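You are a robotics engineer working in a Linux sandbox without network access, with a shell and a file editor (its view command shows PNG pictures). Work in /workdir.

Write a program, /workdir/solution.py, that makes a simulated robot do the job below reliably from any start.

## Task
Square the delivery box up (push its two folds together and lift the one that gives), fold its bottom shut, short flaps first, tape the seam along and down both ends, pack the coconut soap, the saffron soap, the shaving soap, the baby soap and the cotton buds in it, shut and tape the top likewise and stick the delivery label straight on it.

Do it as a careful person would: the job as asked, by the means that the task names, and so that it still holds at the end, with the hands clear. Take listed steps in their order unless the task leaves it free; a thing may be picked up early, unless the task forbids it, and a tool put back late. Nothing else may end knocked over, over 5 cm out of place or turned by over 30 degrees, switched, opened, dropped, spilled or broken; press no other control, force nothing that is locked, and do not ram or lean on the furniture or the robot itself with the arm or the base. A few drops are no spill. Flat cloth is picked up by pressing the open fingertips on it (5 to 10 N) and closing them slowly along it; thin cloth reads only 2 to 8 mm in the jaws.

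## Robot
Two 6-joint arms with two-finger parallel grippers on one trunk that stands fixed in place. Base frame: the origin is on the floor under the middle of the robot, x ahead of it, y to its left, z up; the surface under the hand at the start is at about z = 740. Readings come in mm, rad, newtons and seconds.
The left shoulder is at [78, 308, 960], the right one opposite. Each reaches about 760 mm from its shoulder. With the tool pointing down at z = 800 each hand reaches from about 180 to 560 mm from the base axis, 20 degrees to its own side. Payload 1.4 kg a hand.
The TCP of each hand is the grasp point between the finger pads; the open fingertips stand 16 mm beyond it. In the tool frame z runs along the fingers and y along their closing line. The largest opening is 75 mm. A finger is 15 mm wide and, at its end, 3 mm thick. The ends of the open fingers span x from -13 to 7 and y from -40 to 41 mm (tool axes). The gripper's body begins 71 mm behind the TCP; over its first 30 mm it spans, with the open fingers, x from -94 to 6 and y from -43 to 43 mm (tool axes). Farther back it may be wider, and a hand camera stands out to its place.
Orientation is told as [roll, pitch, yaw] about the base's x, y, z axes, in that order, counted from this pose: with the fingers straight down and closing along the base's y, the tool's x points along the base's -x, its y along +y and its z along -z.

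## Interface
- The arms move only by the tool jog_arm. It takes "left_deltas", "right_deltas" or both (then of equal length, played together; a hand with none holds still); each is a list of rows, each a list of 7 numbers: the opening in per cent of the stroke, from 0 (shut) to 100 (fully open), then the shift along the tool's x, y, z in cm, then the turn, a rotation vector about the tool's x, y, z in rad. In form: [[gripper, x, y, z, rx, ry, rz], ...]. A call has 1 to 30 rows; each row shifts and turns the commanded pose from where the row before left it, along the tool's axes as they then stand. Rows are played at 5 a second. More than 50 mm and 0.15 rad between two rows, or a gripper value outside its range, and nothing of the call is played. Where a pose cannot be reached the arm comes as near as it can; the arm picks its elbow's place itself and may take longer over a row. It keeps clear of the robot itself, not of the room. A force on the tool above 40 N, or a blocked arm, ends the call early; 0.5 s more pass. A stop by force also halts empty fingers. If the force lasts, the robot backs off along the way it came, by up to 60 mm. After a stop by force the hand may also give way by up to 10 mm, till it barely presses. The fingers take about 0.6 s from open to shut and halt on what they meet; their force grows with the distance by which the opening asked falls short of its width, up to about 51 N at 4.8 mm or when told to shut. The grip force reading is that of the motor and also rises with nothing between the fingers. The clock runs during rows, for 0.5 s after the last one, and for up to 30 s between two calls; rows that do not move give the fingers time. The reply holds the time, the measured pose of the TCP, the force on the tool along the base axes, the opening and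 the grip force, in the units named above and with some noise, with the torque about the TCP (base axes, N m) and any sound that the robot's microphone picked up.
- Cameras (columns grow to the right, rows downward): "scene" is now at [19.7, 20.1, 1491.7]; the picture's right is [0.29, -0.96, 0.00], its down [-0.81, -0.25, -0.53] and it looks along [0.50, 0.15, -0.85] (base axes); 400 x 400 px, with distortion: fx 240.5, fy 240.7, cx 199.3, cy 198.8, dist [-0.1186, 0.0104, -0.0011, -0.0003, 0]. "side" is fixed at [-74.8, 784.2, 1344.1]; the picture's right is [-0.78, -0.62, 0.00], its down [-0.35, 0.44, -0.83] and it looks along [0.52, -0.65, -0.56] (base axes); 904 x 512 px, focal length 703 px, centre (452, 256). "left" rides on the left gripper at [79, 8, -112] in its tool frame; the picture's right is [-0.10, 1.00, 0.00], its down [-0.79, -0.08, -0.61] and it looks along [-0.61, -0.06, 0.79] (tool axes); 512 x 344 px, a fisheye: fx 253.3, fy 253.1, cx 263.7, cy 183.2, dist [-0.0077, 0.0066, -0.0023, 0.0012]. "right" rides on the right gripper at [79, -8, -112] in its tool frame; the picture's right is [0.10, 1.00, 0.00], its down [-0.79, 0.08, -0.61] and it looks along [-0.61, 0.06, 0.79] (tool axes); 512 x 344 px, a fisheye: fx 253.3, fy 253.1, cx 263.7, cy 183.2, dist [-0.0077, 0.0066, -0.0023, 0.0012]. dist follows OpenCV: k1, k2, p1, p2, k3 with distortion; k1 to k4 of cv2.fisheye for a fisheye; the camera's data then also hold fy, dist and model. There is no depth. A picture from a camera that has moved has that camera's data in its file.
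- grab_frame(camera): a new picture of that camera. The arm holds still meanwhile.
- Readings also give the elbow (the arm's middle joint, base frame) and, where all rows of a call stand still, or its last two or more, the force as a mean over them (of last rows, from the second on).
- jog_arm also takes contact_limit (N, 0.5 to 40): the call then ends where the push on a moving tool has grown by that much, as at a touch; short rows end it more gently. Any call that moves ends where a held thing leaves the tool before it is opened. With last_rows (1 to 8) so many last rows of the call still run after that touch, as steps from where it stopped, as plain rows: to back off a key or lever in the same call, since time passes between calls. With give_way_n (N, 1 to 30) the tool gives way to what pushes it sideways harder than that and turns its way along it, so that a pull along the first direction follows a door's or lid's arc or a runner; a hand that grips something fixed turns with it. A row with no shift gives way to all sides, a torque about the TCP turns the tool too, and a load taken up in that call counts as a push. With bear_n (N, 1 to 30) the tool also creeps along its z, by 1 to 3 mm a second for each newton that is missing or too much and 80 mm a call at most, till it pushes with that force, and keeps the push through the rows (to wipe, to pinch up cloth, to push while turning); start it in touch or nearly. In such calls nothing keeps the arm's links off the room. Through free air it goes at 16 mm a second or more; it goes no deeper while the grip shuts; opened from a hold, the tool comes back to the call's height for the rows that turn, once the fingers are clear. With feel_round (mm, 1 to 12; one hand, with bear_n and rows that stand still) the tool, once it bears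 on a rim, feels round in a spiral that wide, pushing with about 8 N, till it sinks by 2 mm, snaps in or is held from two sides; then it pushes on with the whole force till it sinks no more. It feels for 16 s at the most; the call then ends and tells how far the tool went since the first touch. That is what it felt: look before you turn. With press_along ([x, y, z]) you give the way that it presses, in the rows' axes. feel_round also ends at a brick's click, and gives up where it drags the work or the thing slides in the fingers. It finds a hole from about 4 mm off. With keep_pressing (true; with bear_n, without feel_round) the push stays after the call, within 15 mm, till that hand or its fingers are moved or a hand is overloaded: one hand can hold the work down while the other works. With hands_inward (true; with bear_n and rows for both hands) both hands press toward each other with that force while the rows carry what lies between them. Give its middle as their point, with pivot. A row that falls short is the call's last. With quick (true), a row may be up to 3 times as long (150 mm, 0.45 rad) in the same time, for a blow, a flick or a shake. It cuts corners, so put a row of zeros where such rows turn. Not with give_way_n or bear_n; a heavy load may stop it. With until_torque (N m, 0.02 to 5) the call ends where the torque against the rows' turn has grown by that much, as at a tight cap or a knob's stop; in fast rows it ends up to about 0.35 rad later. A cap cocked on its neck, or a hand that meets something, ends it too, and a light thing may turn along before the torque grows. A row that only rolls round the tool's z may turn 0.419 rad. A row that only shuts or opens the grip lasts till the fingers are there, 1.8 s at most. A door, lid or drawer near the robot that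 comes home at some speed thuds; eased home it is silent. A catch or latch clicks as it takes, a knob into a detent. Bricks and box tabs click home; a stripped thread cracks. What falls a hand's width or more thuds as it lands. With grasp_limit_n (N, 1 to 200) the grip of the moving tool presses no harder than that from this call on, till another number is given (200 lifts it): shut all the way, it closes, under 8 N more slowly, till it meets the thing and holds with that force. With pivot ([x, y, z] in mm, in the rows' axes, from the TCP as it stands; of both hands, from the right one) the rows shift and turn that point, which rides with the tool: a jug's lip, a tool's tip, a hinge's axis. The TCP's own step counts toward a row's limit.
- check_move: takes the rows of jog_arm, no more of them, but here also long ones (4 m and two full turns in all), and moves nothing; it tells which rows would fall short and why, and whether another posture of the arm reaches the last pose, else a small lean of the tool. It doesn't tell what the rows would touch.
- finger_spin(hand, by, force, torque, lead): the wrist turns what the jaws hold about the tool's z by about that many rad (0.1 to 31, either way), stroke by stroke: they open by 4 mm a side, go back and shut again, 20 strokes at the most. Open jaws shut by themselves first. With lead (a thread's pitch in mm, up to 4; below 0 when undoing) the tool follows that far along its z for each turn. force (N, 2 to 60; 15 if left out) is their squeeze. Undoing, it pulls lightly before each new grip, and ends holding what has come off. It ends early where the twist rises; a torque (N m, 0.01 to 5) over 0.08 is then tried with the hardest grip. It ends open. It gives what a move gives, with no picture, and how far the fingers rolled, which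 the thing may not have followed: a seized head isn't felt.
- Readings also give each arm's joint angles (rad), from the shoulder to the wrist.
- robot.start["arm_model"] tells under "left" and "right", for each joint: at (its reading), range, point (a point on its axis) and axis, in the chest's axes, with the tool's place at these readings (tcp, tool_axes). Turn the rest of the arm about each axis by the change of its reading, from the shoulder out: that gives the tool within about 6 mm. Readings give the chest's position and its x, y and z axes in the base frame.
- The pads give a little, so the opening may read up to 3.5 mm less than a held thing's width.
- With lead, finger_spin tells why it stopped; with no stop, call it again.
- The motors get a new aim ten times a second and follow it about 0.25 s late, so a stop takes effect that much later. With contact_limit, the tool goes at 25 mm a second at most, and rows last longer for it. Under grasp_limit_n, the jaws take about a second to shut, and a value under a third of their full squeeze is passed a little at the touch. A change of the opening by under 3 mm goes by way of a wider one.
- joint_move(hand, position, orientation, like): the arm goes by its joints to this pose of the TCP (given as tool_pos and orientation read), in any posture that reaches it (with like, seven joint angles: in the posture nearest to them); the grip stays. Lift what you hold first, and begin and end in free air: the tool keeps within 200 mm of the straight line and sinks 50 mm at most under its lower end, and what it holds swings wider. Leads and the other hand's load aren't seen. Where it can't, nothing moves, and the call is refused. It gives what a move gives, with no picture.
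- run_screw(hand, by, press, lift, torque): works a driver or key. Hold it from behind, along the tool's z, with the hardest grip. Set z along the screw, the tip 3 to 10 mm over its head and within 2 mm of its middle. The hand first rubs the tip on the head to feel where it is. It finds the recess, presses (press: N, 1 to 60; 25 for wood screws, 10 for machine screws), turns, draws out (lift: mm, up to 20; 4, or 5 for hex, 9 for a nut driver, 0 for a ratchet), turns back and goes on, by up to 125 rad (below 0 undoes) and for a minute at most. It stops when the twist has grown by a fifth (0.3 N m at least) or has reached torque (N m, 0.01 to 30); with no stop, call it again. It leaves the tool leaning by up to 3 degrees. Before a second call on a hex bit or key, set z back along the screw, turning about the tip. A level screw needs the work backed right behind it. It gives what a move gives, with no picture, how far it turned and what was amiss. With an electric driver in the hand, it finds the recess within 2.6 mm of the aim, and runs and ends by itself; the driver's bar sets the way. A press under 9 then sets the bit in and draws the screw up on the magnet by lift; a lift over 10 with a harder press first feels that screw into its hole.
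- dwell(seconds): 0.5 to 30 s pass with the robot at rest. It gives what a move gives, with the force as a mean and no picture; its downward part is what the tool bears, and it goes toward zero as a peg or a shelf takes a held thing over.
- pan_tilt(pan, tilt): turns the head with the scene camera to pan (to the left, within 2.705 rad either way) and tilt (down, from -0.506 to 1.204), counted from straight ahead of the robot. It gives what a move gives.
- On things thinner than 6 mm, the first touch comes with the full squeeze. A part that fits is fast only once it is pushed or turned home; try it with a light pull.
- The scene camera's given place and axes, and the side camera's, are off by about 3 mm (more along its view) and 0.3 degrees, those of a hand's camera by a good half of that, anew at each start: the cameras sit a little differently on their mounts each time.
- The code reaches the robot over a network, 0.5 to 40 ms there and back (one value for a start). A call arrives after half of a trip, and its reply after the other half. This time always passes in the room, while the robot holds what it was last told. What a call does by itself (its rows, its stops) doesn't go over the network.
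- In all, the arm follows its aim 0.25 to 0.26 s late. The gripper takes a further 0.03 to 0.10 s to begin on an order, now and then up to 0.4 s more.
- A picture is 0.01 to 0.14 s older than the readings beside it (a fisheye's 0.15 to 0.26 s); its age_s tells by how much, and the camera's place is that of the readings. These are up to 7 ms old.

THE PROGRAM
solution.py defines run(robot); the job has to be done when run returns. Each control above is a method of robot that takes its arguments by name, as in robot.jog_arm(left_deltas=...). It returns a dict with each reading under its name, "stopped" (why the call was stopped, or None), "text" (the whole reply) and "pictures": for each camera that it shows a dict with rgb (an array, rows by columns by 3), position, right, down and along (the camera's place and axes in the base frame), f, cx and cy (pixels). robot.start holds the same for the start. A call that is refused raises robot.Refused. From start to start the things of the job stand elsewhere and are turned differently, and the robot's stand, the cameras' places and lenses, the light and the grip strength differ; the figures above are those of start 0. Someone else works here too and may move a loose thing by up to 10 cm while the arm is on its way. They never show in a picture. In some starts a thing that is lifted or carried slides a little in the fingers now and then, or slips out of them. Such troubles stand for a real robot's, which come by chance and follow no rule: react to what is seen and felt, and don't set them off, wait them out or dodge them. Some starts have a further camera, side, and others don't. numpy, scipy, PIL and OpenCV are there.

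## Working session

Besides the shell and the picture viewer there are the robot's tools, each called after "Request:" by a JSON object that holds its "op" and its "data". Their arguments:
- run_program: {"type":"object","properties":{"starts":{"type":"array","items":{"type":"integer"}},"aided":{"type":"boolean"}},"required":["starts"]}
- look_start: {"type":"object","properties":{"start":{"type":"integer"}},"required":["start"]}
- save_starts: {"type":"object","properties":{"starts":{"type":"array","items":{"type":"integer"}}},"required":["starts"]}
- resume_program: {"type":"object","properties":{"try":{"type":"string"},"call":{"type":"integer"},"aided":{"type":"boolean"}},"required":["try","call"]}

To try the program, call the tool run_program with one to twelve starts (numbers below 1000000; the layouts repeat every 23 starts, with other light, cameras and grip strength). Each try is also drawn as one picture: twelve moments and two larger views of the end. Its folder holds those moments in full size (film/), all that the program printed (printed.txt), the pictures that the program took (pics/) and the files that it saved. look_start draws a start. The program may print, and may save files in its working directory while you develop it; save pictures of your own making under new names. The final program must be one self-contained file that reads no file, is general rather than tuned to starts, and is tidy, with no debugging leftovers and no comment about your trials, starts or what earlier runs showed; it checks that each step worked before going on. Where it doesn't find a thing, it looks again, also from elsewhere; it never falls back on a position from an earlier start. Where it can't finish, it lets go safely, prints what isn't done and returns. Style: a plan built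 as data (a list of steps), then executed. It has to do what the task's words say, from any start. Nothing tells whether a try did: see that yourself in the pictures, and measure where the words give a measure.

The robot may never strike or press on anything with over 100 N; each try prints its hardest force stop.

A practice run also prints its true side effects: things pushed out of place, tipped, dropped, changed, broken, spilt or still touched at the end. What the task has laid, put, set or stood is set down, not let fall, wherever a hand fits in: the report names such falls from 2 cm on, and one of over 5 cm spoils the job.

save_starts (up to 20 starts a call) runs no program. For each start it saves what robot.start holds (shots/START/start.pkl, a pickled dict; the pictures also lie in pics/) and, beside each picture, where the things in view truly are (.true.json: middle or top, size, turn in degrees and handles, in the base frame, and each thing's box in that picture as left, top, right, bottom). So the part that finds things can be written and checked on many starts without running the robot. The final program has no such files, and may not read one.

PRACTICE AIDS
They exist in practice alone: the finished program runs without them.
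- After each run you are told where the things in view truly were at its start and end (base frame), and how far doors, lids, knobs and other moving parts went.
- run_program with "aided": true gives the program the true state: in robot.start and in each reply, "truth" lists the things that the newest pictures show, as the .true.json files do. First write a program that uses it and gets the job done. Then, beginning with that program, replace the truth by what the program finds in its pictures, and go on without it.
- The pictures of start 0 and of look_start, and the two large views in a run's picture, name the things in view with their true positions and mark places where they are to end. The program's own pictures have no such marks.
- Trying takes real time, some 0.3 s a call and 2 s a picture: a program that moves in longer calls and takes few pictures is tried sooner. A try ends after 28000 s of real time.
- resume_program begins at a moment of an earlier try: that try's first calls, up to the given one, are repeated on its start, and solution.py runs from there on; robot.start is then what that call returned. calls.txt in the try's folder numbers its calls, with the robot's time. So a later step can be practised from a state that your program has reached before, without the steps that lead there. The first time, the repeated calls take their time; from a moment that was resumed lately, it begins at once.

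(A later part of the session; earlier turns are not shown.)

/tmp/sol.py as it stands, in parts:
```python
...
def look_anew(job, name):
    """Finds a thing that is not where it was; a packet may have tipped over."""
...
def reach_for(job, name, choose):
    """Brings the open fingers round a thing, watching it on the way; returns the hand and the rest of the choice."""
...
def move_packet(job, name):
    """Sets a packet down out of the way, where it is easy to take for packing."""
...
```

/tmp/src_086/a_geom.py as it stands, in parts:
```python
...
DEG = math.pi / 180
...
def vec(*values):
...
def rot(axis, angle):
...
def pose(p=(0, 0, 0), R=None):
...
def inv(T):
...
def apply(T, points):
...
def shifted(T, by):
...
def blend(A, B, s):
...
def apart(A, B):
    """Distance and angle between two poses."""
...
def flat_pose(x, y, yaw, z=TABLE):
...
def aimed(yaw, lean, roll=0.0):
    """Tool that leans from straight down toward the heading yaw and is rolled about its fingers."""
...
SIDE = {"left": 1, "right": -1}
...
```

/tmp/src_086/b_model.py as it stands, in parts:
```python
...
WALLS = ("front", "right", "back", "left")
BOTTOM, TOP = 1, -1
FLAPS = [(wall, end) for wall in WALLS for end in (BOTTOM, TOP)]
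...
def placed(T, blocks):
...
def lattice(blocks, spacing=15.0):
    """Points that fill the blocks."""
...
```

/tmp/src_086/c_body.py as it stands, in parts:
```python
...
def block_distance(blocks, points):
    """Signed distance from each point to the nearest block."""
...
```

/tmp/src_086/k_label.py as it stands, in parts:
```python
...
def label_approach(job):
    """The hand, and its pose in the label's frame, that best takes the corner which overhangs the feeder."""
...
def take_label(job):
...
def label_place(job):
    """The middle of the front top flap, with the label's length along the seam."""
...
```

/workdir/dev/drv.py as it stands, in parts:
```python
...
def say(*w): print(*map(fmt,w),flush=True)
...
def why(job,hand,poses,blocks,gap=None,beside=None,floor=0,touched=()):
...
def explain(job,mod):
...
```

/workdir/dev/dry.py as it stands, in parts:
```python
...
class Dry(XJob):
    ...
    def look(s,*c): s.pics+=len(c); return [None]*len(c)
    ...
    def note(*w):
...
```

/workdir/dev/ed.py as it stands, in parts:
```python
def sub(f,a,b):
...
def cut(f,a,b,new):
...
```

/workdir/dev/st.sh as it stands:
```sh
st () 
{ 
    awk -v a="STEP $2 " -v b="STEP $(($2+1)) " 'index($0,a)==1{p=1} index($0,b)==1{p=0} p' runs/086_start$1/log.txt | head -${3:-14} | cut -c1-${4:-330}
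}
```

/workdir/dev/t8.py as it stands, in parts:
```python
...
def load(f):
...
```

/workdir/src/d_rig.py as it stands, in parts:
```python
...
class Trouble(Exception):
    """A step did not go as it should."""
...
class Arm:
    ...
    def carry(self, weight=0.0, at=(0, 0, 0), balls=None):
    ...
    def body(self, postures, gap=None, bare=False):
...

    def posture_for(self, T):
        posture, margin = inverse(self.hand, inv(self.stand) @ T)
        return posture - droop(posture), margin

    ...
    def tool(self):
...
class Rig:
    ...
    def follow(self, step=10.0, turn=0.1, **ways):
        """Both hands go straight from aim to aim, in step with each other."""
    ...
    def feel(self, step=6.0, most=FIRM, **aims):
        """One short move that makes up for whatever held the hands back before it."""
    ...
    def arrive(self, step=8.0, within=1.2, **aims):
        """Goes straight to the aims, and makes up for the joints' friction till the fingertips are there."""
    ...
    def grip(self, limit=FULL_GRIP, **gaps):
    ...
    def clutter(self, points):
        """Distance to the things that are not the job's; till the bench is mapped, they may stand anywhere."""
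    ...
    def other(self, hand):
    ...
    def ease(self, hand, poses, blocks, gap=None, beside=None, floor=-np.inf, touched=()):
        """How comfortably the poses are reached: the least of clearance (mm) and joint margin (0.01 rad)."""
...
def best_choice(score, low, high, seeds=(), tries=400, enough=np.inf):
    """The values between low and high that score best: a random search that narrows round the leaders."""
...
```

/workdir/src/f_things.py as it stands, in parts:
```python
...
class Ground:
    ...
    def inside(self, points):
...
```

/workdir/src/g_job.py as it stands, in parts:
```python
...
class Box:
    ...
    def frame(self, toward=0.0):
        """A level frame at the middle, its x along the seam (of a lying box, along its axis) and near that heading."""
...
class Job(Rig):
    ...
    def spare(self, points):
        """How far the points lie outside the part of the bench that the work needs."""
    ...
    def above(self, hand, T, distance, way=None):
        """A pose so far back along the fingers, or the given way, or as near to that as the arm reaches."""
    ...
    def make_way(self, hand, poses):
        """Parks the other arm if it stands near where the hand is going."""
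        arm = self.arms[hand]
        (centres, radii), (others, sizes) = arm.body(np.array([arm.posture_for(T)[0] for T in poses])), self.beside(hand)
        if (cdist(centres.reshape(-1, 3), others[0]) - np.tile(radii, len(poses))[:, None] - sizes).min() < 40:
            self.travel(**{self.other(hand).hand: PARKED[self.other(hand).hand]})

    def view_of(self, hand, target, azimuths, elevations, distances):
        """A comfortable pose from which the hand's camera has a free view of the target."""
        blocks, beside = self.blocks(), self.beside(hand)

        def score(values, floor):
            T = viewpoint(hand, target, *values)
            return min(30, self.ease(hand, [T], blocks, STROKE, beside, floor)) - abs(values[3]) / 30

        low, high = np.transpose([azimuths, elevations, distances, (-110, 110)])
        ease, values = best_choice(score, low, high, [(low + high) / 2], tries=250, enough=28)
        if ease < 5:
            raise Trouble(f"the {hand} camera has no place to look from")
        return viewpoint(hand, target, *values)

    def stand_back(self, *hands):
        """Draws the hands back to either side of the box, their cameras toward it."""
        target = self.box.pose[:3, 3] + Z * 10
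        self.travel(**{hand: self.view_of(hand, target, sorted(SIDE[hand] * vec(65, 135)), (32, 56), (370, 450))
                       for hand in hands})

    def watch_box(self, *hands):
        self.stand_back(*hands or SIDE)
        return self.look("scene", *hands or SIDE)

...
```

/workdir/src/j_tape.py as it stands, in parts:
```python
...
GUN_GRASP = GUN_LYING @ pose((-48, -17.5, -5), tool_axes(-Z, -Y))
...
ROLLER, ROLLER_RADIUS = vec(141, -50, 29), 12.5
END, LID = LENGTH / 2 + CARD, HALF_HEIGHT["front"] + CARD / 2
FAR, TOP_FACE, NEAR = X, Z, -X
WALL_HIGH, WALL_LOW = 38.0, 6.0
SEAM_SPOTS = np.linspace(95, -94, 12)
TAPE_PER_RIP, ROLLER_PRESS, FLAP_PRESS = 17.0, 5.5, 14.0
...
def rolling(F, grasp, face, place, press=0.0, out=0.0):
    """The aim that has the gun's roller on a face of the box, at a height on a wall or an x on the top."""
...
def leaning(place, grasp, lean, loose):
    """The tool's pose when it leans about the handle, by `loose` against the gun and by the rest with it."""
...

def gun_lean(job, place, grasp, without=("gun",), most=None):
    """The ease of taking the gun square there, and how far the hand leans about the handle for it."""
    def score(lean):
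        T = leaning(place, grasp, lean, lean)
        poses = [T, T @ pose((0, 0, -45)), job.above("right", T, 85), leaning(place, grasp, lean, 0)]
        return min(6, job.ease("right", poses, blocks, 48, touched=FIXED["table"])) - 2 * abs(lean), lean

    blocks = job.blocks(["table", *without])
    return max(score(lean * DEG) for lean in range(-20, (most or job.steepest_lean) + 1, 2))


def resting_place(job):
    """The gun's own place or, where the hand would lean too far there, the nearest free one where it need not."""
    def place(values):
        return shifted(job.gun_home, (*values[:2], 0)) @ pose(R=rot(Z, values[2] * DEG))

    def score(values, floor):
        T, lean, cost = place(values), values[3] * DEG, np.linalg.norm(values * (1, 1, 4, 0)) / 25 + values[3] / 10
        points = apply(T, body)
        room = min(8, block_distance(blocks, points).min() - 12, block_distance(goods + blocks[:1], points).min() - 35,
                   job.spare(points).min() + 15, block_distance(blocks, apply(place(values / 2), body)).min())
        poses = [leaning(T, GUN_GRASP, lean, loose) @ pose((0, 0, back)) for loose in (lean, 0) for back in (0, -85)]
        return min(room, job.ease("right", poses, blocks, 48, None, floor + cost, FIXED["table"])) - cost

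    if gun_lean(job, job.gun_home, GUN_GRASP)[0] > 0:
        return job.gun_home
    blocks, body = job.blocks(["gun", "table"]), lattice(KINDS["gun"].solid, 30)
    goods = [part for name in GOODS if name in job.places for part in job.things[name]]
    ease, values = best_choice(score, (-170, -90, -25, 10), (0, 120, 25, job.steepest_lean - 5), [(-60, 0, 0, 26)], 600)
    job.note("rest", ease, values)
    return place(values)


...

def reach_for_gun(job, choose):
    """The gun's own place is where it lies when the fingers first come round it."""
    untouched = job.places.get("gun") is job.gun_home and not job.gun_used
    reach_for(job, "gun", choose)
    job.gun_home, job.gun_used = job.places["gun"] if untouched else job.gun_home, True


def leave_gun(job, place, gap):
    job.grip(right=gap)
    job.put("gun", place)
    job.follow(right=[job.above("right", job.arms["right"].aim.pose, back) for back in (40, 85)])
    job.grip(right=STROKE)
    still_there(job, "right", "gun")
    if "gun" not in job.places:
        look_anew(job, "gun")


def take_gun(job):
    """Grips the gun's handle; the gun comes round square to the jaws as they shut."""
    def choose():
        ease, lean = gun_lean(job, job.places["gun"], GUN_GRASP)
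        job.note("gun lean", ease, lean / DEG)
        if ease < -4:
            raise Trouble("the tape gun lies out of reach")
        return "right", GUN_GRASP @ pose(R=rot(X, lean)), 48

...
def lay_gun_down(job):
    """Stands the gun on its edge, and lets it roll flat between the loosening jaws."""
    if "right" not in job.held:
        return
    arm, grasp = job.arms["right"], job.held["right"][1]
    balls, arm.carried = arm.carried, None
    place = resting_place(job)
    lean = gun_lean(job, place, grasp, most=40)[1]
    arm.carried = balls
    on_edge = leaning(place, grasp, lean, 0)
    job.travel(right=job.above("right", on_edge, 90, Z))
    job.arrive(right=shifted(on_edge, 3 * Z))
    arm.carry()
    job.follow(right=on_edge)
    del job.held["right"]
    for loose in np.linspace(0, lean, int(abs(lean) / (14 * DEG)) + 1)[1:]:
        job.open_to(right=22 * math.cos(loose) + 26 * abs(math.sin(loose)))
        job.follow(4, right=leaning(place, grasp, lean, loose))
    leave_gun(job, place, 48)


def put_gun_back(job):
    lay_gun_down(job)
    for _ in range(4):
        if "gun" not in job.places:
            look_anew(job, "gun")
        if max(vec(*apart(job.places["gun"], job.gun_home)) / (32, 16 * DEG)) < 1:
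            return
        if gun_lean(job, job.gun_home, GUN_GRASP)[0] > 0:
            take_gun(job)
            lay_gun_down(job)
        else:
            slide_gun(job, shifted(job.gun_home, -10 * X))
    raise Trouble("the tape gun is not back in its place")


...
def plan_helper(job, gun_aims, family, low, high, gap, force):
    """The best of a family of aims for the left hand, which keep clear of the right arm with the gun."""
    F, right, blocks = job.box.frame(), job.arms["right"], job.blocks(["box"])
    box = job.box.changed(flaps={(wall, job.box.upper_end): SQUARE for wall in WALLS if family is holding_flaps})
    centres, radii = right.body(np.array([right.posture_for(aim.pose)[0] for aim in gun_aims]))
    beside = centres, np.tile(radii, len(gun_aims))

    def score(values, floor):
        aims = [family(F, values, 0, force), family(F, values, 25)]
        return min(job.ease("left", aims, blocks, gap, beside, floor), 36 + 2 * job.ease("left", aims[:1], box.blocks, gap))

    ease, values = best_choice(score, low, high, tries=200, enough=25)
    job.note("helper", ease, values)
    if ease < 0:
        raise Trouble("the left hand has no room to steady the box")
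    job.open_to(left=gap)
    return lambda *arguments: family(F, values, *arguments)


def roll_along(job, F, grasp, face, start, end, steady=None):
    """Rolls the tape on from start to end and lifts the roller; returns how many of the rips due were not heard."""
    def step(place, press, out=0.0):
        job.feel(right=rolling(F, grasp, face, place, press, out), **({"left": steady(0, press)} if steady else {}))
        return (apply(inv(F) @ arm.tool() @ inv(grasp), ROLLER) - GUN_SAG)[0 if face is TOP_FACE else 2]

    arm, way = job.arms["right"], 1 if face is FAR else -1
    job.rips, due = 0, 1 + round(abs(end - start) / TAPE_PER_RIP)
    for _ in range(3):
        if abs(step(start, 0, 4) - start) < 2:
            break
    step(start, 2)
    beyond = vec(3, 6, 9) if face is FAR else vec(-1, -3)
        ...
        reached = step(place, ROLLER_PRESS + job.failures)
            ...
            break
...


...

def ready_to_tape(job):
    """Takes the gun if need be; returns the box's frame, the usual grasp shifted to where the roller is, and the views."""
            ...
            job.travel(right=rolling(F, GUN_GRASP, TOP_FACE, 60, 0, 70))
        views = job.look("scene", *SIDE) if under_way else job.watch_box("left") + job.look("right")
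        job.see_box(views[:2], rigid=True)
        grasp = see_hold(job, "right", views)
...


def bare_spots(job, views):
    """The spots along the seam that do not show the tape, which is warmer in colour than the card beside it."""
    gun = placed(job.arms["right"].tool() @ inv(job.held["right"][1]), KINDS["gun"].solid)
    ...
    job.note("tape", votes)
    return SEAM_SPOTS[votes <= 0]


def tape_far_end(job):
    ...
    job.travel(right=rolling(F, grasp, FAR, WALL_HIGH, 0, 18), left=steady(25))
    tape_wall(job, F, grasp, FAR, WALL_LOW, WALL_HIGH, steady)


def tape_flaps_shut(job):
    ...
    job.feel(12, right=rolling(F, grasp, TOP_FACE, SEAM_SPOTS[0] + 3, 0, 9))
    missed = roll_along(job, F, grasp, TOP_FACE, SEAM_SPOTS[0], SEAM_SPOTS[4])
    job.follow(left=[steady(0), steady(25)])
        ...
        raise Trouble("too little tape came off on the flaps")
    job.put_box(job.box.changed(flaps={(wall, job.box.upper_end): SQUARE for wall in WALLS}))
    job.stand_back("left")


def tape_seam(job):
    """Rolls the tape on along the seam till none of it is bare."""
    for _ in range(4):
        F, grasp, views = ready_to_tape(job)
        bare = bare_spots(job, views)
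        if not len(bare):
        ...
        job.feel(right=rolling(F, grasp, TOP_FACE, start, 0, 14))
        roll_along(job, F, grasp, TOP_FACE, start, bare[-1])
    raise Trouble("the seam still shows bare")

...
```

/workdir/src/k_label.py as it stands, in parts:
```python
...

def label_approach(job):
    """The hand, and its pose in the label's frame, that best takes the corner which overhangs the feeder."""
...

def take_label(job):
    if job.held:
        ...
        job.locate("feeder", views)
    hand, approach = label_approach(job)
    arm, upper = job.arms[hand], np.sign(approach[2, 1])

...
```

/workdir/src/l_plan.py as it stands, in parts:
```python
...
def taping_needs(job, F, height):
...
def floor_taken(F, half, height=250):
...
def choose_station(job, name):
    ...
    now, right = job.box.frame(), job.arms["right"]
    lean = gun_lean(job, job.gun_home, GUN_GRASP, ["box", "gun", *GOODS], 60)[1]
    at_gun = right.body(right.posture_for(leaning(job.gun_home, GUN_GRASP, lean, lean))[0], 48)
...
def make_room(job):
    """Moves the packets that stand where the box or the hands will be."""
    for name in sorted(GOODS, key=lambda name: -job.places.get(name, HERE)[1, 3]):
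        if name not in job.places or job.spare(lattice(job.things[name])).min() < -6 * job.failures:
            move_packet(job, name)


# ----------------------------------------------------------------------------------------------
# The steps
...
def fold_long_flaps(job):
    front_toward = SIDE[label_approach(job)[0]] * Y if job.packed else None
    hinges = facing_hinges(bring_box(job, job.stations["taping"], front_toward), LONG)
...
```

```bash
cd /workdir; cat dev/ed.py; cat > /tmp/e1.py <<'EOF'
from ed import *
f='src/j_tape.py'
cut(f,'def roll_along(','def ready_to_tape(','''def roll_along(job, F, grasp, start, end):
    """Rolls the tape on along the seam and lifts the roller; returns how many of the rips due were not heard."""
    def step(x, press, out=0.0):
        job.feel(right=rolling(F, grasp, TOP_FACE, x, press, out))
        return apply(inv(F) @ arm.tool() @ inv(grasp), ROLLER)[0]

    arm = job.arms["right"]
    job.rips, due = 0, 1 + round((start - end) / TAPE_PER_RIP)
    for _ in range(3):
        if abs(step(start, 0, 4) - start) < 2:
            break
    step(start, 2)
    for x in [*np.linspace(start, end, int((start - end) / 6) + 2), end - 1, end - 3]:
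        reached = step(x, ROLLER_PRESS + job.failures)
        job.note("|", f"{reached:.0f}:{job.rips}")
        if job.rips >= due and reached < end + 10:
            step(reached, ROLLER_PRESS)
            break
    job.follow(8, right=[shifted(arm.aim.pose, rise * Z) for rise in (0, 60)])
    return max(0, due - job.rips)


def tape_wall(job, F, grasp, face, start, end, steady):
    """Rolls the tape on a wall in one stroke, and again if not all of its rips are heard."""
    most = 0
    for press in ROLLER_PRESS + vec(0, 0.8, 1.5):
        job.arrive(right=rolling(F, grasp, face, start, 0, 9), left=steady(0))
        job.rips = 0
        job.feel(right=rolling(F, grasp, face, start, 2), left=steady(0, 2))
        stroke = ((start, press), (end, press), (end, press), (end, 1), (end, 0, 16))
        job.follow(3, right=[rolling(F, grasp, face, *stage) for stage in stroke], left=[steady(0, stage[1]) for stage in stroke])
        most = max(most, job.rips)
        job.note("|", "wall", job.rips)
        if most >= WALL_RIPS:
            break
    job.follow(6, left=steady(25))
    if most < WALL_RIPS - 1:
        raise Trouble("too little tape came off on the box's end")


def leave_the_seam(job):
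    """Draws the left hand back to where it sees the seam and is out of the gun's way."""
    F = job.box.frame()
    job.stand_back("left", clear_of=[rolling(F, GUN_GRASP, TOP_FACE, x, 0, out).pose for x in (END, 0, -END) for out in (0, 60)])


''')
sub(f,'WALL_HIGH, WALL_LOW = 38.0, 6.0','WALL_HIGH, WALL_LOW, WALL_RIPS = 38.0, 0.0, 3')
sub(f,'''        views = job.look("scene", *SIDE) if under_way else job.watch_box("left") + job.look("right")
''','''        if not under_way:
            leave_the_seam(job)
        views = job.look("scene", *SIDE)
''')
sub(f,'''def bare_spots(job, views):
    """The spots along the seam that do not show the tape, which is warmer in colour than the card beside it."""''','''def tape_votes(job, views):
    """For each spot of the seam, how clearly it shows tape, which is warmer in colour than the card beside it."""''')
sub(f,'    return SEAM_SPOTS[votes <= 0]','    return votes')
sub(f,'''    """Rolls the tape on along the seam till none of it is bare."""
    for _ in range(4):
        F, grasp, views = ready_to_tape(job)
        bare = bare_spots(job, views)''','''    """Rolls the tape on wherever the seam does not show any, and again wherever it still shows bare."""
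    for least in (0.01, -0.01, -0.01, -0.01):
        F, grasp, views = ready_to_tape(job)
        bare = SEAM_SPOTS[tape_votes(job, views) < least]''')
sub(f,'roll_along(job, F, grasp, TOP_FACE, start, bare[-1])','roll_along(job, F, grasp, start, bare[-1])')
sub(f,'roll_along(job, F, grasp, TOP_FACE, SEAM_SPOTS[0], SEAM_SPOTS[4])','roll_along(job, F, grasp, SEAM_SPOTS[0], SEAM_SPOTS[4])')
sub(f,'''for wall in WALLS}))
    job.stand_back("left")''','''for wall in WALLS}))
    leave_the_seam(job)''')
sub(f,'''steady)
    job.stand_back("left")''','''steady)
    leave_the_seam(job)''')
sub(f,'tape_wall(job, F, grasp, FAR, WALL_LOW, WALL_HIGH, steady)','tape_wall(job, F, grasp, FAR, WALL_LOW, WALL_HIGH + 2, steady)')
sub(f,'''    F, right, blocks = job.box.frame(), job.arms["right"], job.blocks(["box"])
''','''    F, blocks, beside = job.box.frame(), job.blocks(["box"]), job.arms["right"].swept([aim.pose for aim in gun_aims])
''')
sub(f,'''    centres, radii = right.body(np.array([right.posture_for(aim.pose)[0] for aim in gun_aims]))
    beside = centres, np.tile(radii, len(gun_aims))
''','')
f='src/d_rig.py'
sub(f,'''    def posture_for(self, T):''','''    def swept(self, poses):
        centres, radii = self.body(np.array([self.posture_for(T)[0] for T in poses]))
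        return centres.reshape(-1, 3), np.tile(radii, len(poses))

    def posture_for(self, T):''')
f='src/g_job.py'
sub(f,'''        arm = self.arms[hand]
        (centres, radii), (others, sizes) = arm.body(np.array([arm.posture_for(T)[0] for T in poses])), self.beside(hand)
        if (cdist(centres.reshape(-1, 3), others[0]) - np.tile(radii, len(poses))[:, None] - sizes).min() < 40:''','''        (centres, radii), (others, sizes) = self.arms[hand].swept(poses), self.beside(hand)
        if (cdist(centres, others[0]) - radii[:, None] - sizes).min() < 40:''')
sub(f,'''    def view_of(self, hand, target, azimuths, elevations, distances):
        """A comfortable pose from which the hand's camera has a free view of the target."""
        blocks, beside = self.blocks(), self.beside(hand)
''','''    def view_of(self, hand, target, azimuths, elevations, distances, clear_of=()):
        """A comfortable pose for viewing the target, out of the way of the other hand's present and given poses."""
        blocks, beside = self.blocks(), self.other(hand).swept([self.other(hand).tool(), *clear_of])
''')
sub(f,'''    def stand_back(self, *hands):''','''    def stand_back(self, *hands, clear_of=()):''')
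sub(f,'(32, 56), (370, 450))','(32, 56), (370, 450), clear_of)')
sub(f,'''    def watch_box(self, *hands):
        self.stand_back(*hands or SIDE)
        return self.look("scene", *hands or SIDE)''','''    def watch_box(self):
        self.stand_back(*SIDE)
        return self.look("scene", *SIDE)''')
EOF
dev/py /tmp/e1.py; grep -n "watch_box" src/*.py; cat dev/dry.py; cat dev/dryall.sh
```

```text
def sub(f,a,b):
    f=f if '/' in f else '/workdir/src/'+f.replace('.py','')+'.py'; s=open(f).read(); assert s.count(a)==1,(f,a,s.count(a)); open(f,'w').write(s.replace(a,b))
def cut(f,a,b,new):
    "replace from the start of a up to the start of b (None: end)"
    f=f if '/' in f else '/workdir/src/'+f.replace('.py','')+'.py'; s=open(f).read(); assert s.count(a)==1,(f,a,s.count(a)); i=s.index(a); j=len(s) if b is None else s.index(b,i+len(a)); open(f,'w').write(s[:i]+new+s[j:])
src/g_job.py:133:    def watch_box(self):
src/g_job.py:139:        views, box, screens = views or self.watch_box(), self.box, self.blocks(["box"])
src/i_goods.py:46:    views, kinds = job.watch_box(), None
src/k_label.py:126:    views = job.watch_box()
"""offline dry run of the plan with perfect physics and no vision: dry.py [layouts] [verbose]"""
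import sys,inspect; sys.path.insert(0,'/workdir/dev')
from t8 import *
import i_goods,j_tape,k_label,f_things
class Dry(XJob):
    def call(s,control,**kw):
        s.n+=1; fs=[]; f=sys._getframe()
        while f: fs.append(f.f_code.co_name); f=f.f_back
        s.t+=kw.get('seconds',0)+(0.5+0.2*max([len(v) for k,v in kw.items() if 'deltas' in k]) if control=='jog_arm' else 0)
        for h,a in s.arms.items():
            if h+'_deltas' in kw:
                r=np.array(kw[h+'_deltas']); assert np.linalg.norm(r[:,1:4],axis=1).max()<=5 and np.linalg.norm(r[:,4:],axis=1).max()<=.15 and 0<=r[0,0]<=100
                a.reading=forward(h,(a.posture_for(a.aim.pose)[0]-a.zeros+UNREAD_FLEX*inverse(h,a.command)[0])/(1+UNREAD_FLEX))
                g={'pinch':2.4,'lift_packet':31,'take_gun':21.8,'slide_gun':38}
                if a.opening>0: a.gap=a.opening; a.stop=0
                else:
                    if 'grip' in fs: a.stop=max(g.get(n,0) for n in fs)
                    a.gap=getattr(a,'stop',0)
        if control=='jog_arm':
            (p,ra),(q,rb)=(a.body(inverse(h,a.command)[0],a.gap,True) for h,a in s.arms.items()); d=(cdist(p[0],q[0])-ra[:,None]-rb).min()
            if d<14: s.warn[('arms',fs[[i for i,n in enumerate(fs) if n not in('call','play','follow','feel','arrive','grip','travel','step')][0]])]=round(d)
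        if 'roll_along' in fs: s.rips+=0.5
        return dict(text='',stopped=None)
    def look(s,*c): s.pics+=len(c); return [None]*len(c)
    def see_box(s,views=None,loose=(),rigid=False): views or s.watch_box(); return 0
Kind.refine=lambda s,v,T,*a:(T,1.0)
for m in (i_goods,j_tape,k_label): m.see_hold=lambda job,h,v:job.held[h][1]
j_tape.bare_spots=lambda job,v:SEAM_SPOTS[5:] if job.__dict__.__setitem__('odd',not getattr(job,'odd',0)) or job.odd else []
k_label.contrast=lambda *a:[1]
for k in eval(sys.argv[1]):
    job=load(f'/workdir/runs/086_start{k}/ck1.pkl') if os.path.exists(f'/workdir/runs/086_start{k}') else fake(k); job.__class__=Dry; job.keep=0; job.pics=0; job.warn={}; job.gun_home=job.places["gun"]; t=time.time(); out=[]
    Kind.find=lambda s,*a,**k:(job.gun_home if s.colour=='red' else label_place(job),1.0)
    def note(*w):
        if len(sys.argv)>2 and w[0] in sys.argv[2].split(','): say('   ',*w)
    if len(sys.argv)>3: explain(job,sys.modules[sys.argv[3]])
    job.note=note; job.travel(**PARKED)
    for i,(name,step,*args) in list(enumerate(PLAN))[1:]:
        pickle.dump({k:v for k,v in job.__dict__.items() if k not in('robot','note')},open(f'/tmp/pre{k}.pkl','wb'))
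        try: step(job,*args)
        except Exception as e:
            tb=traceback.extract_tb(e.__traceback__); print(k,f'FAILED step {i}: {e!r} '+' '.join(f'{f.name}:{f.lineno}' for f in tb[1:])); del job.note; pickle.dump({k:v for k,v in job.__dict__.items() if k!='robot'},open(f'/tmp/fail{k}.pkl','wb')); break
    else: print(k,'ok calls',job.n,'pics',job.pics,'t',round(job.t),'cpu',round(time.time()-t),job.warn)
cd /workdir; export OMP_NUM_THREADS=1 OPENBLAS_NUM_THREADS=1
python3 dev/dry.py [5,2,6,16,7,9] $1 > /tmp/o1 2>&1 & python3 dev/dry.py [13,0,3,18,21,22] $1 > /tmp/o2 2>&1; wait; cat /tmp/o1 /tmp/o2 | cut -c1-250
```

```bash
cd /workdir; cat > /tmp/e2.py <<'EOF'
from ed import *
f='dev/dry.py'
sub(f,"if 'roll_along' in fs: s.rips+=0.5","s.rips+=0.5*('roll_along' in fs)+2*('tape_wall' in fs)")
sub(f,"j_tape.bare_spots=lambda job,v:SEAM_SPOTS[5:] if job.__dict__.__setitem__('odd',not getattr(job,'odd',0)) or job.odd else []","j_tape.tape_votes=lambda job,v:1.0*(SEAM_SPOTS>15) if job.__dict__.__setitem__('odd',not getattr(job,'odd',0)) or job.odd else np.ones(12)")
EOF
dev/py /tmp/e2.py; cat dev/t8.py; export OMP_NUM_THREADS=1 OPENBLAS_NUM_THREADS=1; (timeout 500 dev/py dev/dry.py [18] helper,station > /tmp/o1 2>&1 &) ; timeout 500 dev/py dev/dry.py [6] "rest,slide,gun lean,station" j_tape | cut -c1-260; cat /tmp/o1
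```

```text
"""offline: stations and make_room plans on the surveyed layouts"""
import sys; sys.path.insert(0,'/workdir/dev')
import drv; from drv import *
drv.log=say
class Fake: start=pickle.load(open('/workdir/shots/4/start.pkl','rb'))
def fake(k):
    P,G,A=pickle.load(open(f'/tmp/sc{k}.pkl','rb')); job=XJob(Fake); job.truth={}; job.ground=G; job.things['room']=G.beyond
    for n,T in P.items(): job.put(n,T) if n!='box' else job.put_box(Box(T@LYING,FLAT))
    return job
if __name__=='__main__':
  for k in eval(sys.argv[1]):
    job=fake(k); t=time.time(); job.note=lambda *w:print(*map(fmt,w[1:]),end=' | '); print(k,fmt(job.box.frame()),end=' '); plan_stations(job); label_approach(job)
    print([n[:3] for n in GOODS if job.spare(lattice(job.things[n])).min()<0],round(time.time()-t))
def load(f):
    job=XJob(Fake); job.__dict__.update(pickle.load(open(glob.glob(f)[0],'rb'))); job.truth={}; return job
def views(run,n):
    "the job as it was at that look, and the views"
    D=sorted(glob.glob(f'/workdir/runs/{run}*'))[0]; job=load(sorted(glob.glob(D+'/ck*.pkl'),key=os.path.getmtime)[-1]); V,d=pickle.load(open(f'{D}/views{n}.pkl','rb')); job.__dict__.update(d); return job,[fat(v) for v in V]
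def draw(V,blocks,screens=(),size=420,out='/workdir/view/a.jpg',zoom=None):
    ims=[]
    for v in V:
        o=Outline(v,blocks,screens,4.); p=v.project(corners(blocks)); c=(p.min(0)+p.max(0))/2; s=zoom or size/(1.5*np.ptp(p,axis=0).max()+10)
        M=np.array([[s,0,size/2-s*c[0]],[0,s,size/2-s*c[1]]]); im=cv2.warpAffine(v.rgb,M,(size,size),flags=cv2.INTER_CUBIC); im=(255*(im/255.)**.75).astype(np.uint8)
        for q,k in zip(o.pixels,o.outer): cv2.circle(im,tuple((M@np.r_[q,1]).round().astype(int).tolist()),1,(0,255,0) if k else (255,255,0),-1)
        ims.append(im)
    cv2.imwrite(out,np.hstack(ims)[...,::-1])
def face_pics(job,V,face,scale=2):
    F=job.box.frame(); ims=[]
    a,b=np.meshgrid(np.arange(120,-120,-1/scale) if face=='top' else np.arange(70,-50,-1/scale),np.arange(60,-60,-1/scale),indexing='ij')
    P=np.dstack([a,b,0*a+LID] if face=='top' else [0*a+(END if face=='far' else -END),b,a])
    for v in V:
        p=v.project(apply(F,P)); im=sample(v.rgb,p).copy(); im[~v.usable(p)]//=2; ims.append((255*(im/255.)**.75).astype(np.uint8))
    return ims
    station taping 10 [477 27 -7.7]
    station folding 2.3 [437 65 85]
    station packing 13 [460 63 75]
    station laying 15 [451 89 0.11]
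    station squaring 7.4 [460 121 0.84]
      why -8.1 [-97 23 1.1 26] r -0:box/44 3:box/42 -1:feeder/15 18:box/37
    rest -8.1 [-97 23 1.1 26]
      why -13 [-9.6 53 0.16] r 0:reach -10:box/42 -7:feeder/56 -4:feeder/56 -3:feeder/10 -10:feeder/15 -5:feeder/9
    slide -13 [-9.6 53 0.16]
      why -8.1 [-97 23 1.1 26] r -0:box/44 3:box/42 -1:feeder/15 18:box/37
    rest -8.1 [-97 23 1.1 26]
      why -1.8 [-25 36 -15] r 1:box/42 1:box/42 1:box/42 1:feeder/15 8:feeder/2 1:feeder/15 8:feeder/2
    slide -1.8 [-25 36 -15]
    gun lean -3.5 28
      why -8.1 [-97 23 1.1 26] r -0:box/44 3:box/42 -1:feeder/15 18:box/37
    rest -8.1 [-97 23 1.1 26]
      why -8.1 [-97 23 1.1 26] r -0:box/44 13:feeder/1 -1:feeder/15 19:feeder/1
    rest -8.1 [-97 23 1.1 26]
      why -1.1 [-18 36 -10] r 2:box/43 2:box/43 2:box/43 2:feeder/12 8:feeder/2 2:feeder/12 8:feeder/2
    slide -1.1 [-18 36 -10]
      why -8.1 [-97 23 1.1 26] r -0:box/44 13:feeder/1 -1:feeder/15 19:feeder/1
    rest -8.1 [-97 23 1.1 26]
      why -1.1 [-18 36 -10] r 2:box/43 2:box/43 2:box/43 2:feeder/12 8:feeder/2 2:feeder/12 8:feeder/2
    slide -1.1 [-18 36 -10]
    gun lean -3.5 28
      why -8.1 [-97 23 1.1 26] r -0:box/44 13:feeder/1 -1:feeder/15 19:feeder/1
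    rest -8.1 [-97 23 1.1 26]
      why -11 [0.00 50 5.7] r -8:box/42 -1:reach -7:feeder/56 -8:feeder/15 -3:feeder/6 -8:feeder/15 -0:feeder/10
    slide -11 [0.00 50 5.7]
6 FAILED step 27: Trouble('the left hand cannot reach [ 505. -180.  918.]') stick_label:75 take_label:59 follow:209 order:113
    station taping 15 [426 110 0.00]
    station folding 15 [400 80 90]
    station packing 15 [400 110 70]
    station laying 15 [400 100 0.00]
    station squaring 8.7 [433 117 9.6]
    helper 33 [-19 42 -83]
    helper 40 [-65 -5.6 42]
    helper 35 [15 43 25]
    helper 27 [-43 30 -74]
    helper 24 [-65 -12 32]
    helper 35 [15 43 25]
18 ok calls 582 pics 161 t 1231 cpu 65 {}
```

```bash
cd /workdir; ls runs/086_start6 runs/086_start6/film | head -40 | tr '\n' ' '; . dev/st.sh; st 6 1 10 200;  st 6 7 12 260; cat dev/pk.py; dev/py dev/pk.py 086 6
```

```text
runs/086_start6: calls.txt ck0.pkl ck1.pkl ck2.pkl ck3.pkl ck4.pkl ck5.pkl ck6.pkl ck7.pkl film film.png log.txt pics printed.txt solution.py views101.pkl views116.pkl views12.pkl views126.pkl views15.pkl views155.pkl views164.pkl views18.pkl views180.pkl views200.pkl views21.pkl views217.pkl views233.pkl views237.pkl views24.pkl views241.pkl views246.pkl views251.pkl views262.pkl views266.pkl views27.pkl views270.pkl views275.pkl views283.pkl STEP 1 call 56 t 100: choose where to work 
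   56 station taping 13 [474 15 -7.4] 
   56 station folding 2.3 [437 65 85] 
   56 station packing 13 [469 115 71] 
   56 station laying 15 [451 90 -0.07] 
   56 station squaring 8.9 [460 121 0.84] 
   cpu 6.7 
STEP 7 call 233 t 461: tape the bottom seam down its far end 
   237 close look gun 0.79 (10 0.00) | err [7 12] 1 
   241 close look gun 0.80 (0.67 0.00) | err [8 12] 1 
   246 close look gun 0.73 (1.2 0.02) | err [9 13] 2 
   251 close look gun 0.43 (17 0.16) | err [10 4] 19 
  ! 253 jog_arm stopped in row 3 (right hand): the force on the tool passed its limit at 40 N (the readings are from after the stop); the commanded pose is now the measured one [-0.07 0.06 -0.07 0.09 0.16 -0.13] 
   254 TROUBLE stopped in row 3 (right hand): the force on the tool passed its limit at 40 N (the readings are from after the stop); the commanded pose is now the measured one tape_far_end:205 ready_to_tape:174 take_gun:50 reach_for:70 travel:340 follow:209 pl
   262 box 0.85 [-1 0 0 90 53 87 51 87] | err [2 0 1] f=53 r=88 b=53 l=88 c=89 
   266 close look gun 0.84 (8.6 0.31) | err [5 11] 1 
   270 close look gun 0.84 (2.9 0.01) | err [8 10] 2 
   275 close look gun 0.68 (3.3 0.01) | err [11 9] 2 
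   275 TROUBLE the right hand cannot reach [ 785. -129.  764.] tape_far_end:205 ready_to_tape:174 take_gun:50 reach_for:75 arrive:218 follow:204 order:108 
import sys; from t8 import *
def allviews(run,st,upto):
    ns=sorted(int(f.split('views')[1][:-4]) for f in glob.glob(f'/workdir/runs/{run}_start{st}/views*.pkl'))
    return [fat(v) for n in ns if n<=upto for v in pickle.load(open(f'/workdir/runs/{run}_start{st}/views{n}.pkl','rb'))[0]]
def topdown(job,v,s=2.0):
    xs,ys=np.arange(850,150,-s),np.arange(700,-450,-s)
    P=np.dstack([*np.meshgrid(xs,ys,indexing='ij'),np.full((len(xs),len(ys)),TABLE)])
    im=sample(v.rgb,v.project(P)).copy(); im=(255*(im/255.)**.7).astype(np.uint8)
    def cont(m,c):
        cs,_=cv2.findContours(m.astype(np.uint8),cv2.RETR_LIST,cv2.CHAIN_APPROX_NONE); cv2.drawContours(im,cs,-1,c,1)
    cont(job.spare(P)>0,(255,0,0)); cont(job.clutter(P+12*Z)>14,(255,255,0)); cont(job.ground.litter(P)>8,(0,255,255)); cont(job.ground.inside(P)>15,(0,255,0))
    for n in GOODS: cont(block_distance(job.things[n],P+10*Z)<0,(255,0,255))
    return im
if __name__=='__main__':
    ims=[]
    for st in sys.argv[2:]:
        job=load(f'/workdir/runs/{sys.argv[1]}_start{st}/ck1.pkl'); job.note=lambda *a:0; V=allviews(sys.argv[1],st,job.n+4)
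        job.ground.map_litter(V,job.blocks(["table", "trunk", "room"])); plan_stations(job); ims.append(topdown(job,V[0]))
    cv2.imwrite('/workdir/view/a.jpg',np.vstack([np.hstack(ims[i:i+2]) for i in range(0,len(ims),2)])[...,::-1])
```

View /workdir/view/a.jpg

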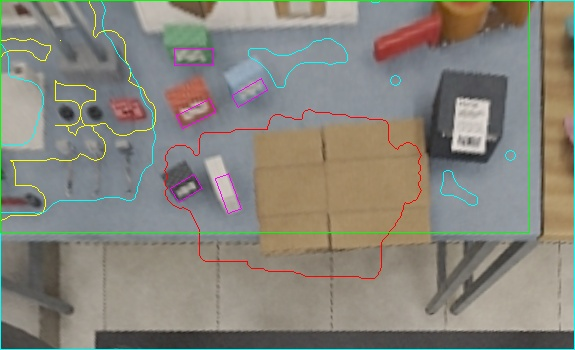

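```bash
cd /workdir; cat > /tmp/a.py <<'EOF'
from t8 import *
job=load('/workdir/runs/086_start6/ck1.pkl'); job.note=lambda *a:say(*a); job.gun_home=job.places['gun']; job.steepest_lean=32
solids=job.blocks(["box","table",*GOODS])
for x,y,yaw in ((477,27,-8),(477,80,-5),(477,130,0),(460,130,0),(445,130,0),(445,100,0),(460,100,-3),(460,100,5)):
    F=flat_pose(x,y,yaw*DEG); pts=lattice(floor_taken(F,(135,80),150),45); o=[]
    for h in (ON_BOTTOM,ON_FLAPS):
        for hand,aims,gap,c in taping_needs(job,F,h):
            job.arms[hand].carry(balls=c); e=job.ease(hand,aims,solids,gap,None,-1e9,FIXED['table'])
            if e<12: o.append(why(job,hand,aims,solids,gap,touched=FIXED['table'])+' =%.0f'%e)
            job.arms[hand].carry()
    say(x,y,yaw,'inside',job.ground.inside(pts).min()+56,'clut',job.clutter(F[None,:3,3])[0],o)
say(job.places['feeder'],job.places['gun'])
job=load('/tmp/fail6.pkl'); job.note=lambda *a:say(*a)
import k_label; explain(job,k_label); label_approach(job); say(job.places['gun'])
EOF
dev/py /tmp/a.py | cut -c1-300
```

```text
477 27 -8 inside 18 clut 400 ()
477 80 -5 inside 22 clut 351 (r 5:reach 30:reach 60:q3 19:q4 =5 r -9:reach 5:reach 80:q3 53:q3 =-48 l 2:q4 47:q4 =2)
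477 130 0 inside 28 clut 305 (r -32:reach -6:reach 70:q3 24:q4 =-163 r -45:reach -29:reach 90:q3 58:q4 =-229 l -0:q4 48:q4 =-6 r 61:q5 3:reach =3)
460 130 0 inside 11 clut 313 (r -17:reach 9:reach 67:q3 22:q4 =-87 r -30:reach -15:reach 87:q3 57:q4 =-155 l 3:q4 52:q4 =3)
445 130 0 inside -4.0 clut 320 (r -3:reach 21:reach 65:q3 21:q4 =-20 r -17:reach -3:reach 78:trunk/185 57:q4 =-90 l 5:q4 55:q4 =5)
445 100 0 inside -4.0 clut 346 (r 9:reach 35:reach 55:q3 17:q4 =9 r -5:reach 10:reach 76:q3 48:q3 =-28)
460 100 -3 inside 7.0 clut 339 (r 6:reach 31:reach 61:q3 20:q4 =6 r -8:reach 6:reach 81:q3 54:q3 =-43 l 5:q4 53:q4 =5)
460 100 5 inside 4.5 clut 339 (r -22:reach 6:reach 53:q3 15:q4 =-112 r -35:reach -17:reach 75:q3 46:q3 =-179)
<541 -214 -6> <795 -180 -66>
label left 8.0 [70 45 1.0]
label right 8.0 [70 45 1.0]
<785 -180 -66>
```

```bash
cd /workdir; cat > /tmp/e3.py <<'EOF'
from ed import *
f='src/j_tape.py'
cut(f,'def gun_lean(','def reach_for_gun(','''def round_the_gun(job):
    """What stands about whenever the gun is taken: by then the box is ready for taping."""
    flaps = {(wall, end): 50 * DEG * (end == BOTTOM) * (1 + 0.7 * (wall in WALLS[1::2])) for wall, end in FLAPS}
    return job.blocks(["table", "gun", "box", *job.packed]) + Box(job.stations["taping"], SQUARE, flaps).blocks


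def gun_lean(job, place, grasp=GUN_GRASP, most=None, blocks=None):
    """The ease of taking the gun square there, and how far the hand leans about the handle for it."""
    def score(lean):
        T = leaning(place, grasp, lean, lean)
        poses = [T, T @ pose((0, 0, -45)), job.above("right", T, 85), leaning(place, grasp, lean, 0)]
        return min(6, job.ease("right", poses, blocks, 48, touched=FIXED["table"])) - 2 * abs(lean), lean

    blocks = blocks or round_the_gun(job)
    return max(score(lean * DEG) for lean in range(-20, (most or job.steepest_lean) + 1, 2))


def resting_place(job):
    """The gun's own place or, where the hand would lean too far there, the nearest free one where it need not."""
    def place(values):
        return shifted(job.gun_home, (*values[:2], 0)) @ pose(R=rot(Z, values[2] * DEG))

    def score(values, floor):
        T, lean, cost = place(values), values[3] * DEG, np.linalg.norm(values * (1, 1, 4, 0)) / 25 + values[3] / 10
        points = apply(T, body)
        room = min(8, block_distance(blocks, points).min() - 12, block_distance(goods + blocks[:1], points).min() - 35,
                   job.spare(points).min() + 15, block_distance(blocks, apply(place(values / 2), body)).min())
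        poses = [leaning(T, GUN_GRASP, lean, loose) @ pose((0, 0, back)) for loose in (lean, 0) for back in (0, -45, -85)]
        return min(room, job.ease("right", poses, blocks, 48, None, floor + cost, FIXED["table"])) - cost

    if gun_lean(job, job.gun_home)[0] > 0:
        return job.gun_home
    blocks, body = round_the_gun(job) + job.box.blocks, lattice(KINDS["gun"].solid, 30)
    goods = [part for name in GOODS if name in job.places for part in job.things[name]]
    ease, values = best_choice(score, (-170, -90, -25, 10), (0, 120, 25, job.steepest_lean - 3), [(-60, 0, 0, 26)], 600)
    job.note("rest", ease, values)
    return place(values)


def slide_gun(job, goal, slack):
    """Takes the handle across its corners, the hand leaning far, and slides the gun to about `slack` from the goal."""
    def grasp(values):
        along, lean, pitch = values[:3]
        return shifted(GUN_GRASP, (along, 0, 5)) @ pose(R=rot(X, lean * DEG) @ rot(Y, pitch * DEG)) @ pose((0, -4, -6))

    def score(values, floor):
        poses = [place @ grasp(values) for place in (job.places["gun"], shifted(goal, (*values[3:], 0)))]
        poses += [blend(*poses, 0.5)] + [job.above("right", T, back) for T in poses for back in (40, 85)]
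        ease, off = job.ease("right", poses, job.blocks(["gun", "table"]), 56, None, floor, FIXED["table"]), np.hypot(*values[3:])
        return min(10, ease, 3 * ease) - np.abs(values[:3]) @ (0.02, 0.05, 0.05) - off / 20 - max(0, off - slack) / 2

    def choose():
        ease, values = best_choice(score, (-85, 36, -35, -50, -30), (0, 64, 35, 50, 30), [(0, 48, 0, 0, 0), (-80, 55, 0, 0, 0)], 600)
        job.note("slide", ease, values)
        return "right", grasp(values), 56, shifted(goal, (*values[3:], 0))

    arm, place = job.arms["right"], reach_for_gun(job, choose)[1]
    job.grip(right=0)
    if arm.gap < 18:
        raise Trouble("the fingers missed the tape gun's handle")
    start, end = arm.aim.pose, place @ inv(job.places.pop("gun")) @ arm.aim.pose
    for share in [*np.linspace(0, 1, int(apart(start, end)[0] / 15) + 2)[1:], 1]:
        job.feel(most=GENTLE, right=shifted(blend(start, end, share), 2 * Z))
    job.follow(right=arm.tool())
    leave_gun(job, place, 56)


def draw_gun_near(job):
    """Slides the gun to its resting place if it cannot be taken square where it lies."""
    for _ in range(3):
        if "gun" not in job.places:
            look_anew(job, "gun")
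        place = job.places["gun"]
        goal = place if gun_lean(job, place)[0] > 0 else resting_place(job)
        if max(vec(*apart(place, goal)) / (8, 5 * DEG)) < 1:
            return
        slide_gun(job, goal, 0)


''')
sub(f,'''    reach_for(job, "gun", choose)
    job.gun_home, job.gun_used = job.places["gun"] if untouched else job.gun_home, True
''','''    choice = reach_for(job, "gun", choose)
    job.gun_home, job.gun_used = job.places["gun"] if untouched else job.gun_home, True
    return choice
''')
sub(f,'gun_lean(job, job.places["gun"], GUN_GRASP)\n        job.note','gun_lean(job, job.places["gun"])\n        job.note')
sub(f,'if ease < -4:','if ease < -7:')
sub(f,'''    if "gun" not in job.places:
        look_anew(job, "gun")
    for _ in range(2):
        if gun_lean(job, job.places["gun"], GUN_GRASP)[0] < 0:
            slide_gun(job, resting_place(job))
''','''    draw_gun_near(job)
''')
sub(f,'gun_lean(job, place, grasp, most=40)','gun_lean(job, place, grasp, 40)')
sub(f,'/ (32, 16 * DEG)) < 1','/ (36, 16 * DEG)) < 1')
sub(f,'if gun_lean(job, job.gun_home, GUN_GRASP)[0] > 0:\n            take_gun','if gun_lean(job, job.gun_home)[0] > 0:\n            take_gun')
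sub(f,'slide_gun(job, shifted(job.gun_home, -10 * X))','slide_gun(job, job.gun_home, 22)')
f='src/l_plan.py'
sub(f,'gun_lean(job, job.gun_home, GUN_GRASP, ["box", "gun", *GOODS], 60)[1]','gun_lean(job, job.gun_home, GUN_GRASP, 60, job.blocks(["table", "box", "gun", *GOODS]))[1]')
sub(f,'''    """Moves the packets that stand where the box or the hands will be."""''','''    """Moves the packets that stand where the box or the hands will be, and sees that the gun is within reach."""''')
sub(f,'''            move_packet(job, name)

''','''            move_packet(job, name)
    draw_gun_near(job)

''')
f='src/k_label.py'
cut(f,'def label_approach(','def take_label(','''def label_approach(job, hand):
    """The ease of taking the label's corner which overhangs the feeder, and the hand's pose for it in the label's frame."""
    def approach(values):
        R = aimed(-s * values[0] * DEG, values[1] * DEG, -s * math.copysign(SQUARE, values[2]))
        return pose((-39, 28 * s, 0), R) @ pose((0, 0, -4))

    def score(values, floor):
        T = job.places["feeder"] @ LABEL_ON_FEEDER @ approach(values)
        ease = job.ease(hand, [T, T @ pose((0, 0, -40)), shifted(T, 100 * Z)], blocks, 20)
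        return min(8, ease, 2 * job.ease(hand, [T], feeder, 0)) - abs(values[0] - 70) / 15 - abs(values[1] - 45) / 10

    s, feeder = SIDE[hand], placed(job.places["feeder"], FEEDER)
    blocks = job.blocks(["feeder", "box", *GOODS]) + Box(job.stations["taping"], SQUARE, dict.fromkeys(FLAPS, SQUARE)).blocks
    ease, values = best_choice(score, (40, 28, -1), (110, 65, 1), [(70, 45, 1), (70, 38, 1)], 200, 7.5)
    job.note("label", hand, ease, values)
    return ease + s * job.places["feeder"][1, 3] / 200, approach(values)


''')
sub(f,'''    hand, approach = label_approach(job)
''','''    hand = max(SIDE, key=lambda hand: SIDE[hand] * (label_place(job) - job.box.pose)[1, 3])
    approach = label_approach(job, hand)[1]
''')
sub('src/l_plan.py','front_toward = SIDE[label_approach(job)[0]] * Y if job.packed else None','front_toward = SIDE[max(SIDE, key=lambda hand: label_approach(job, hand)[0])] * Y if job.packed else None')
EOF
dev/py /tmp/e3.py; grep -n "BOTTOM\b.*=\|^WALLS\|^FLAPS" src/b_model.py; export OMP_NUM_THREADS=1 OPENBLAS_NUM_THREADS=1; (timeout 500 dev/py dev/dry.py [16] "rest,slide,gun lean,label" j_tape > /tmp/o1 2>&1 &) ; timeout 500 dev/py dev/dry.py [6] "rest,slide,gun lean,label" j_tape | cut -c1-260; cat /tmp/o1 | cut -c1-200
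```

```text
11:WALLS = ("front", "right", "back", "left")
12:BOTTOM, TOP = 1, -1
13:FLAPS = [(wall, end) for wall in WALLS for end in (BOTTOM, TOP)]
      why -6.4 [-89 25 1.2 29] r 0:?/44 0:?/43 2:?/42 0:feeder/15 0:?/42 18:?/37
    rest -6.4 [-89 25 1.2 29]
      why 2.9 [-58 54 0.68 0.00 0.00] r 8:reach 7:box/11 9:feeder/62 17:feeder/56 10:feeder/15 16:box/0 29:feeder/15
    slide 2.9 [-58 54 0.68 0.00 0.00]
      why -6.4 [-89 25 1.2 29] r 0:?/44 0:?/43 2:?/42 0:feeder/15 0:?/42 18:?/37
    rest -6.4 [-89 25 1.2 29]
      why -6.9 [-92 19 -2.3 29] r 0:box/44 -0:box/43 1:box/42 -0:feeder/15 -0:box/42 17:?/42
    rest -6.9 [-92 19 -2.3 29]
    gun lean -1.6 30
      why -6.2 [-84 40 9.2 29] r 1:reach 1:box/42 6:box/42 1:feeder/15 2:box/41 16:box/37
    rest -6.2 [-84 40 9.2 29]
    label left 7.7 [70 48 -0.22]
    label right 8.0 [70 45 1.0]
      why -6.9 [-92 19 -2.3 29] r 0:box/44 -0:?/43 1:?/42 -0:feeder/15 -0:?/42 17:?/42
    rest -6.9 [-92 19 -2.3 29]
      why -0.75 [-26 36 -15 -0.24 -0.79] r 6:feeder/56 4:box/18 5:feeder/56 3:feeder/15 13:feeder/4 3:feeder/15 11:feeder/2
    slide -0.75 [-26 36 -15 -0.24 -0.79]
      why -6.9 [-92 19 -2.3 29] r 0:box/44 -0:?/43 1:?/42 -0:feeder/15 -0:?/42 17:?/42
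    rest -6.9 [-92 19 -2.3 29]
    gun lean -2.7 30
      why -6.9 [-92 19 -2.3 29] r 0:box/44 -0:?/43 1:?/42 -0:feeder/15 -0:?/42 17:?/42
    rest -6.9 [-92 19 -2.3 29]
      why -17 [-42 49 -18 -15 14] r -4:feeder/62 0:reach 7:feeder/56 -2:feeder/15 1:feeder/9 -4:feeder/15 1:feeder/9
    slide -17 [-42 49 -18 -15 14]
    label right 8.0 [70 45 1.0]
    label 1.0 0.00 [0.00 0.00]
6 ok calls 606 pics 169 t 1222 cpu 93 {}
      why -15 [-49 -7.0 3.3 28] r -1:reach 17:reach 30:reach 15:reach 31:reach 38:?/42
    rest -15 [-49 -7.0 3.3 28]
    slide 7.6 [0.00 48 0.00 0.00 0.00]
    gun lean 5.0 30
      why 2.8 [-54 -12 5.8 28] r 8:reach 26:reach 39:reach 23:reach 36:feeder/15 46:q6
    rest 2.8 [-54 -12 5.8 28]
    label left 8.0 [70 45 1.0]
    label right 8.0 [70 45 1.0]
    gun lean 5.0 28
      why 2.8 [-54 -12 5.8 28] r 8:reach 26:reach 39:reach 23:reach 36:feeder/15 46:q6
    rest 2.8 [-54 -12 5.8 28]
    slide 7.4 [0.00 45 0.07 -7.9 -0.62]
    label right 8.0 [70 45 1.0]
    label 1.0 0.00 [0.00 0.00]
16 ok calls 590 pics 165 t 1204 cpu 81 {}
```

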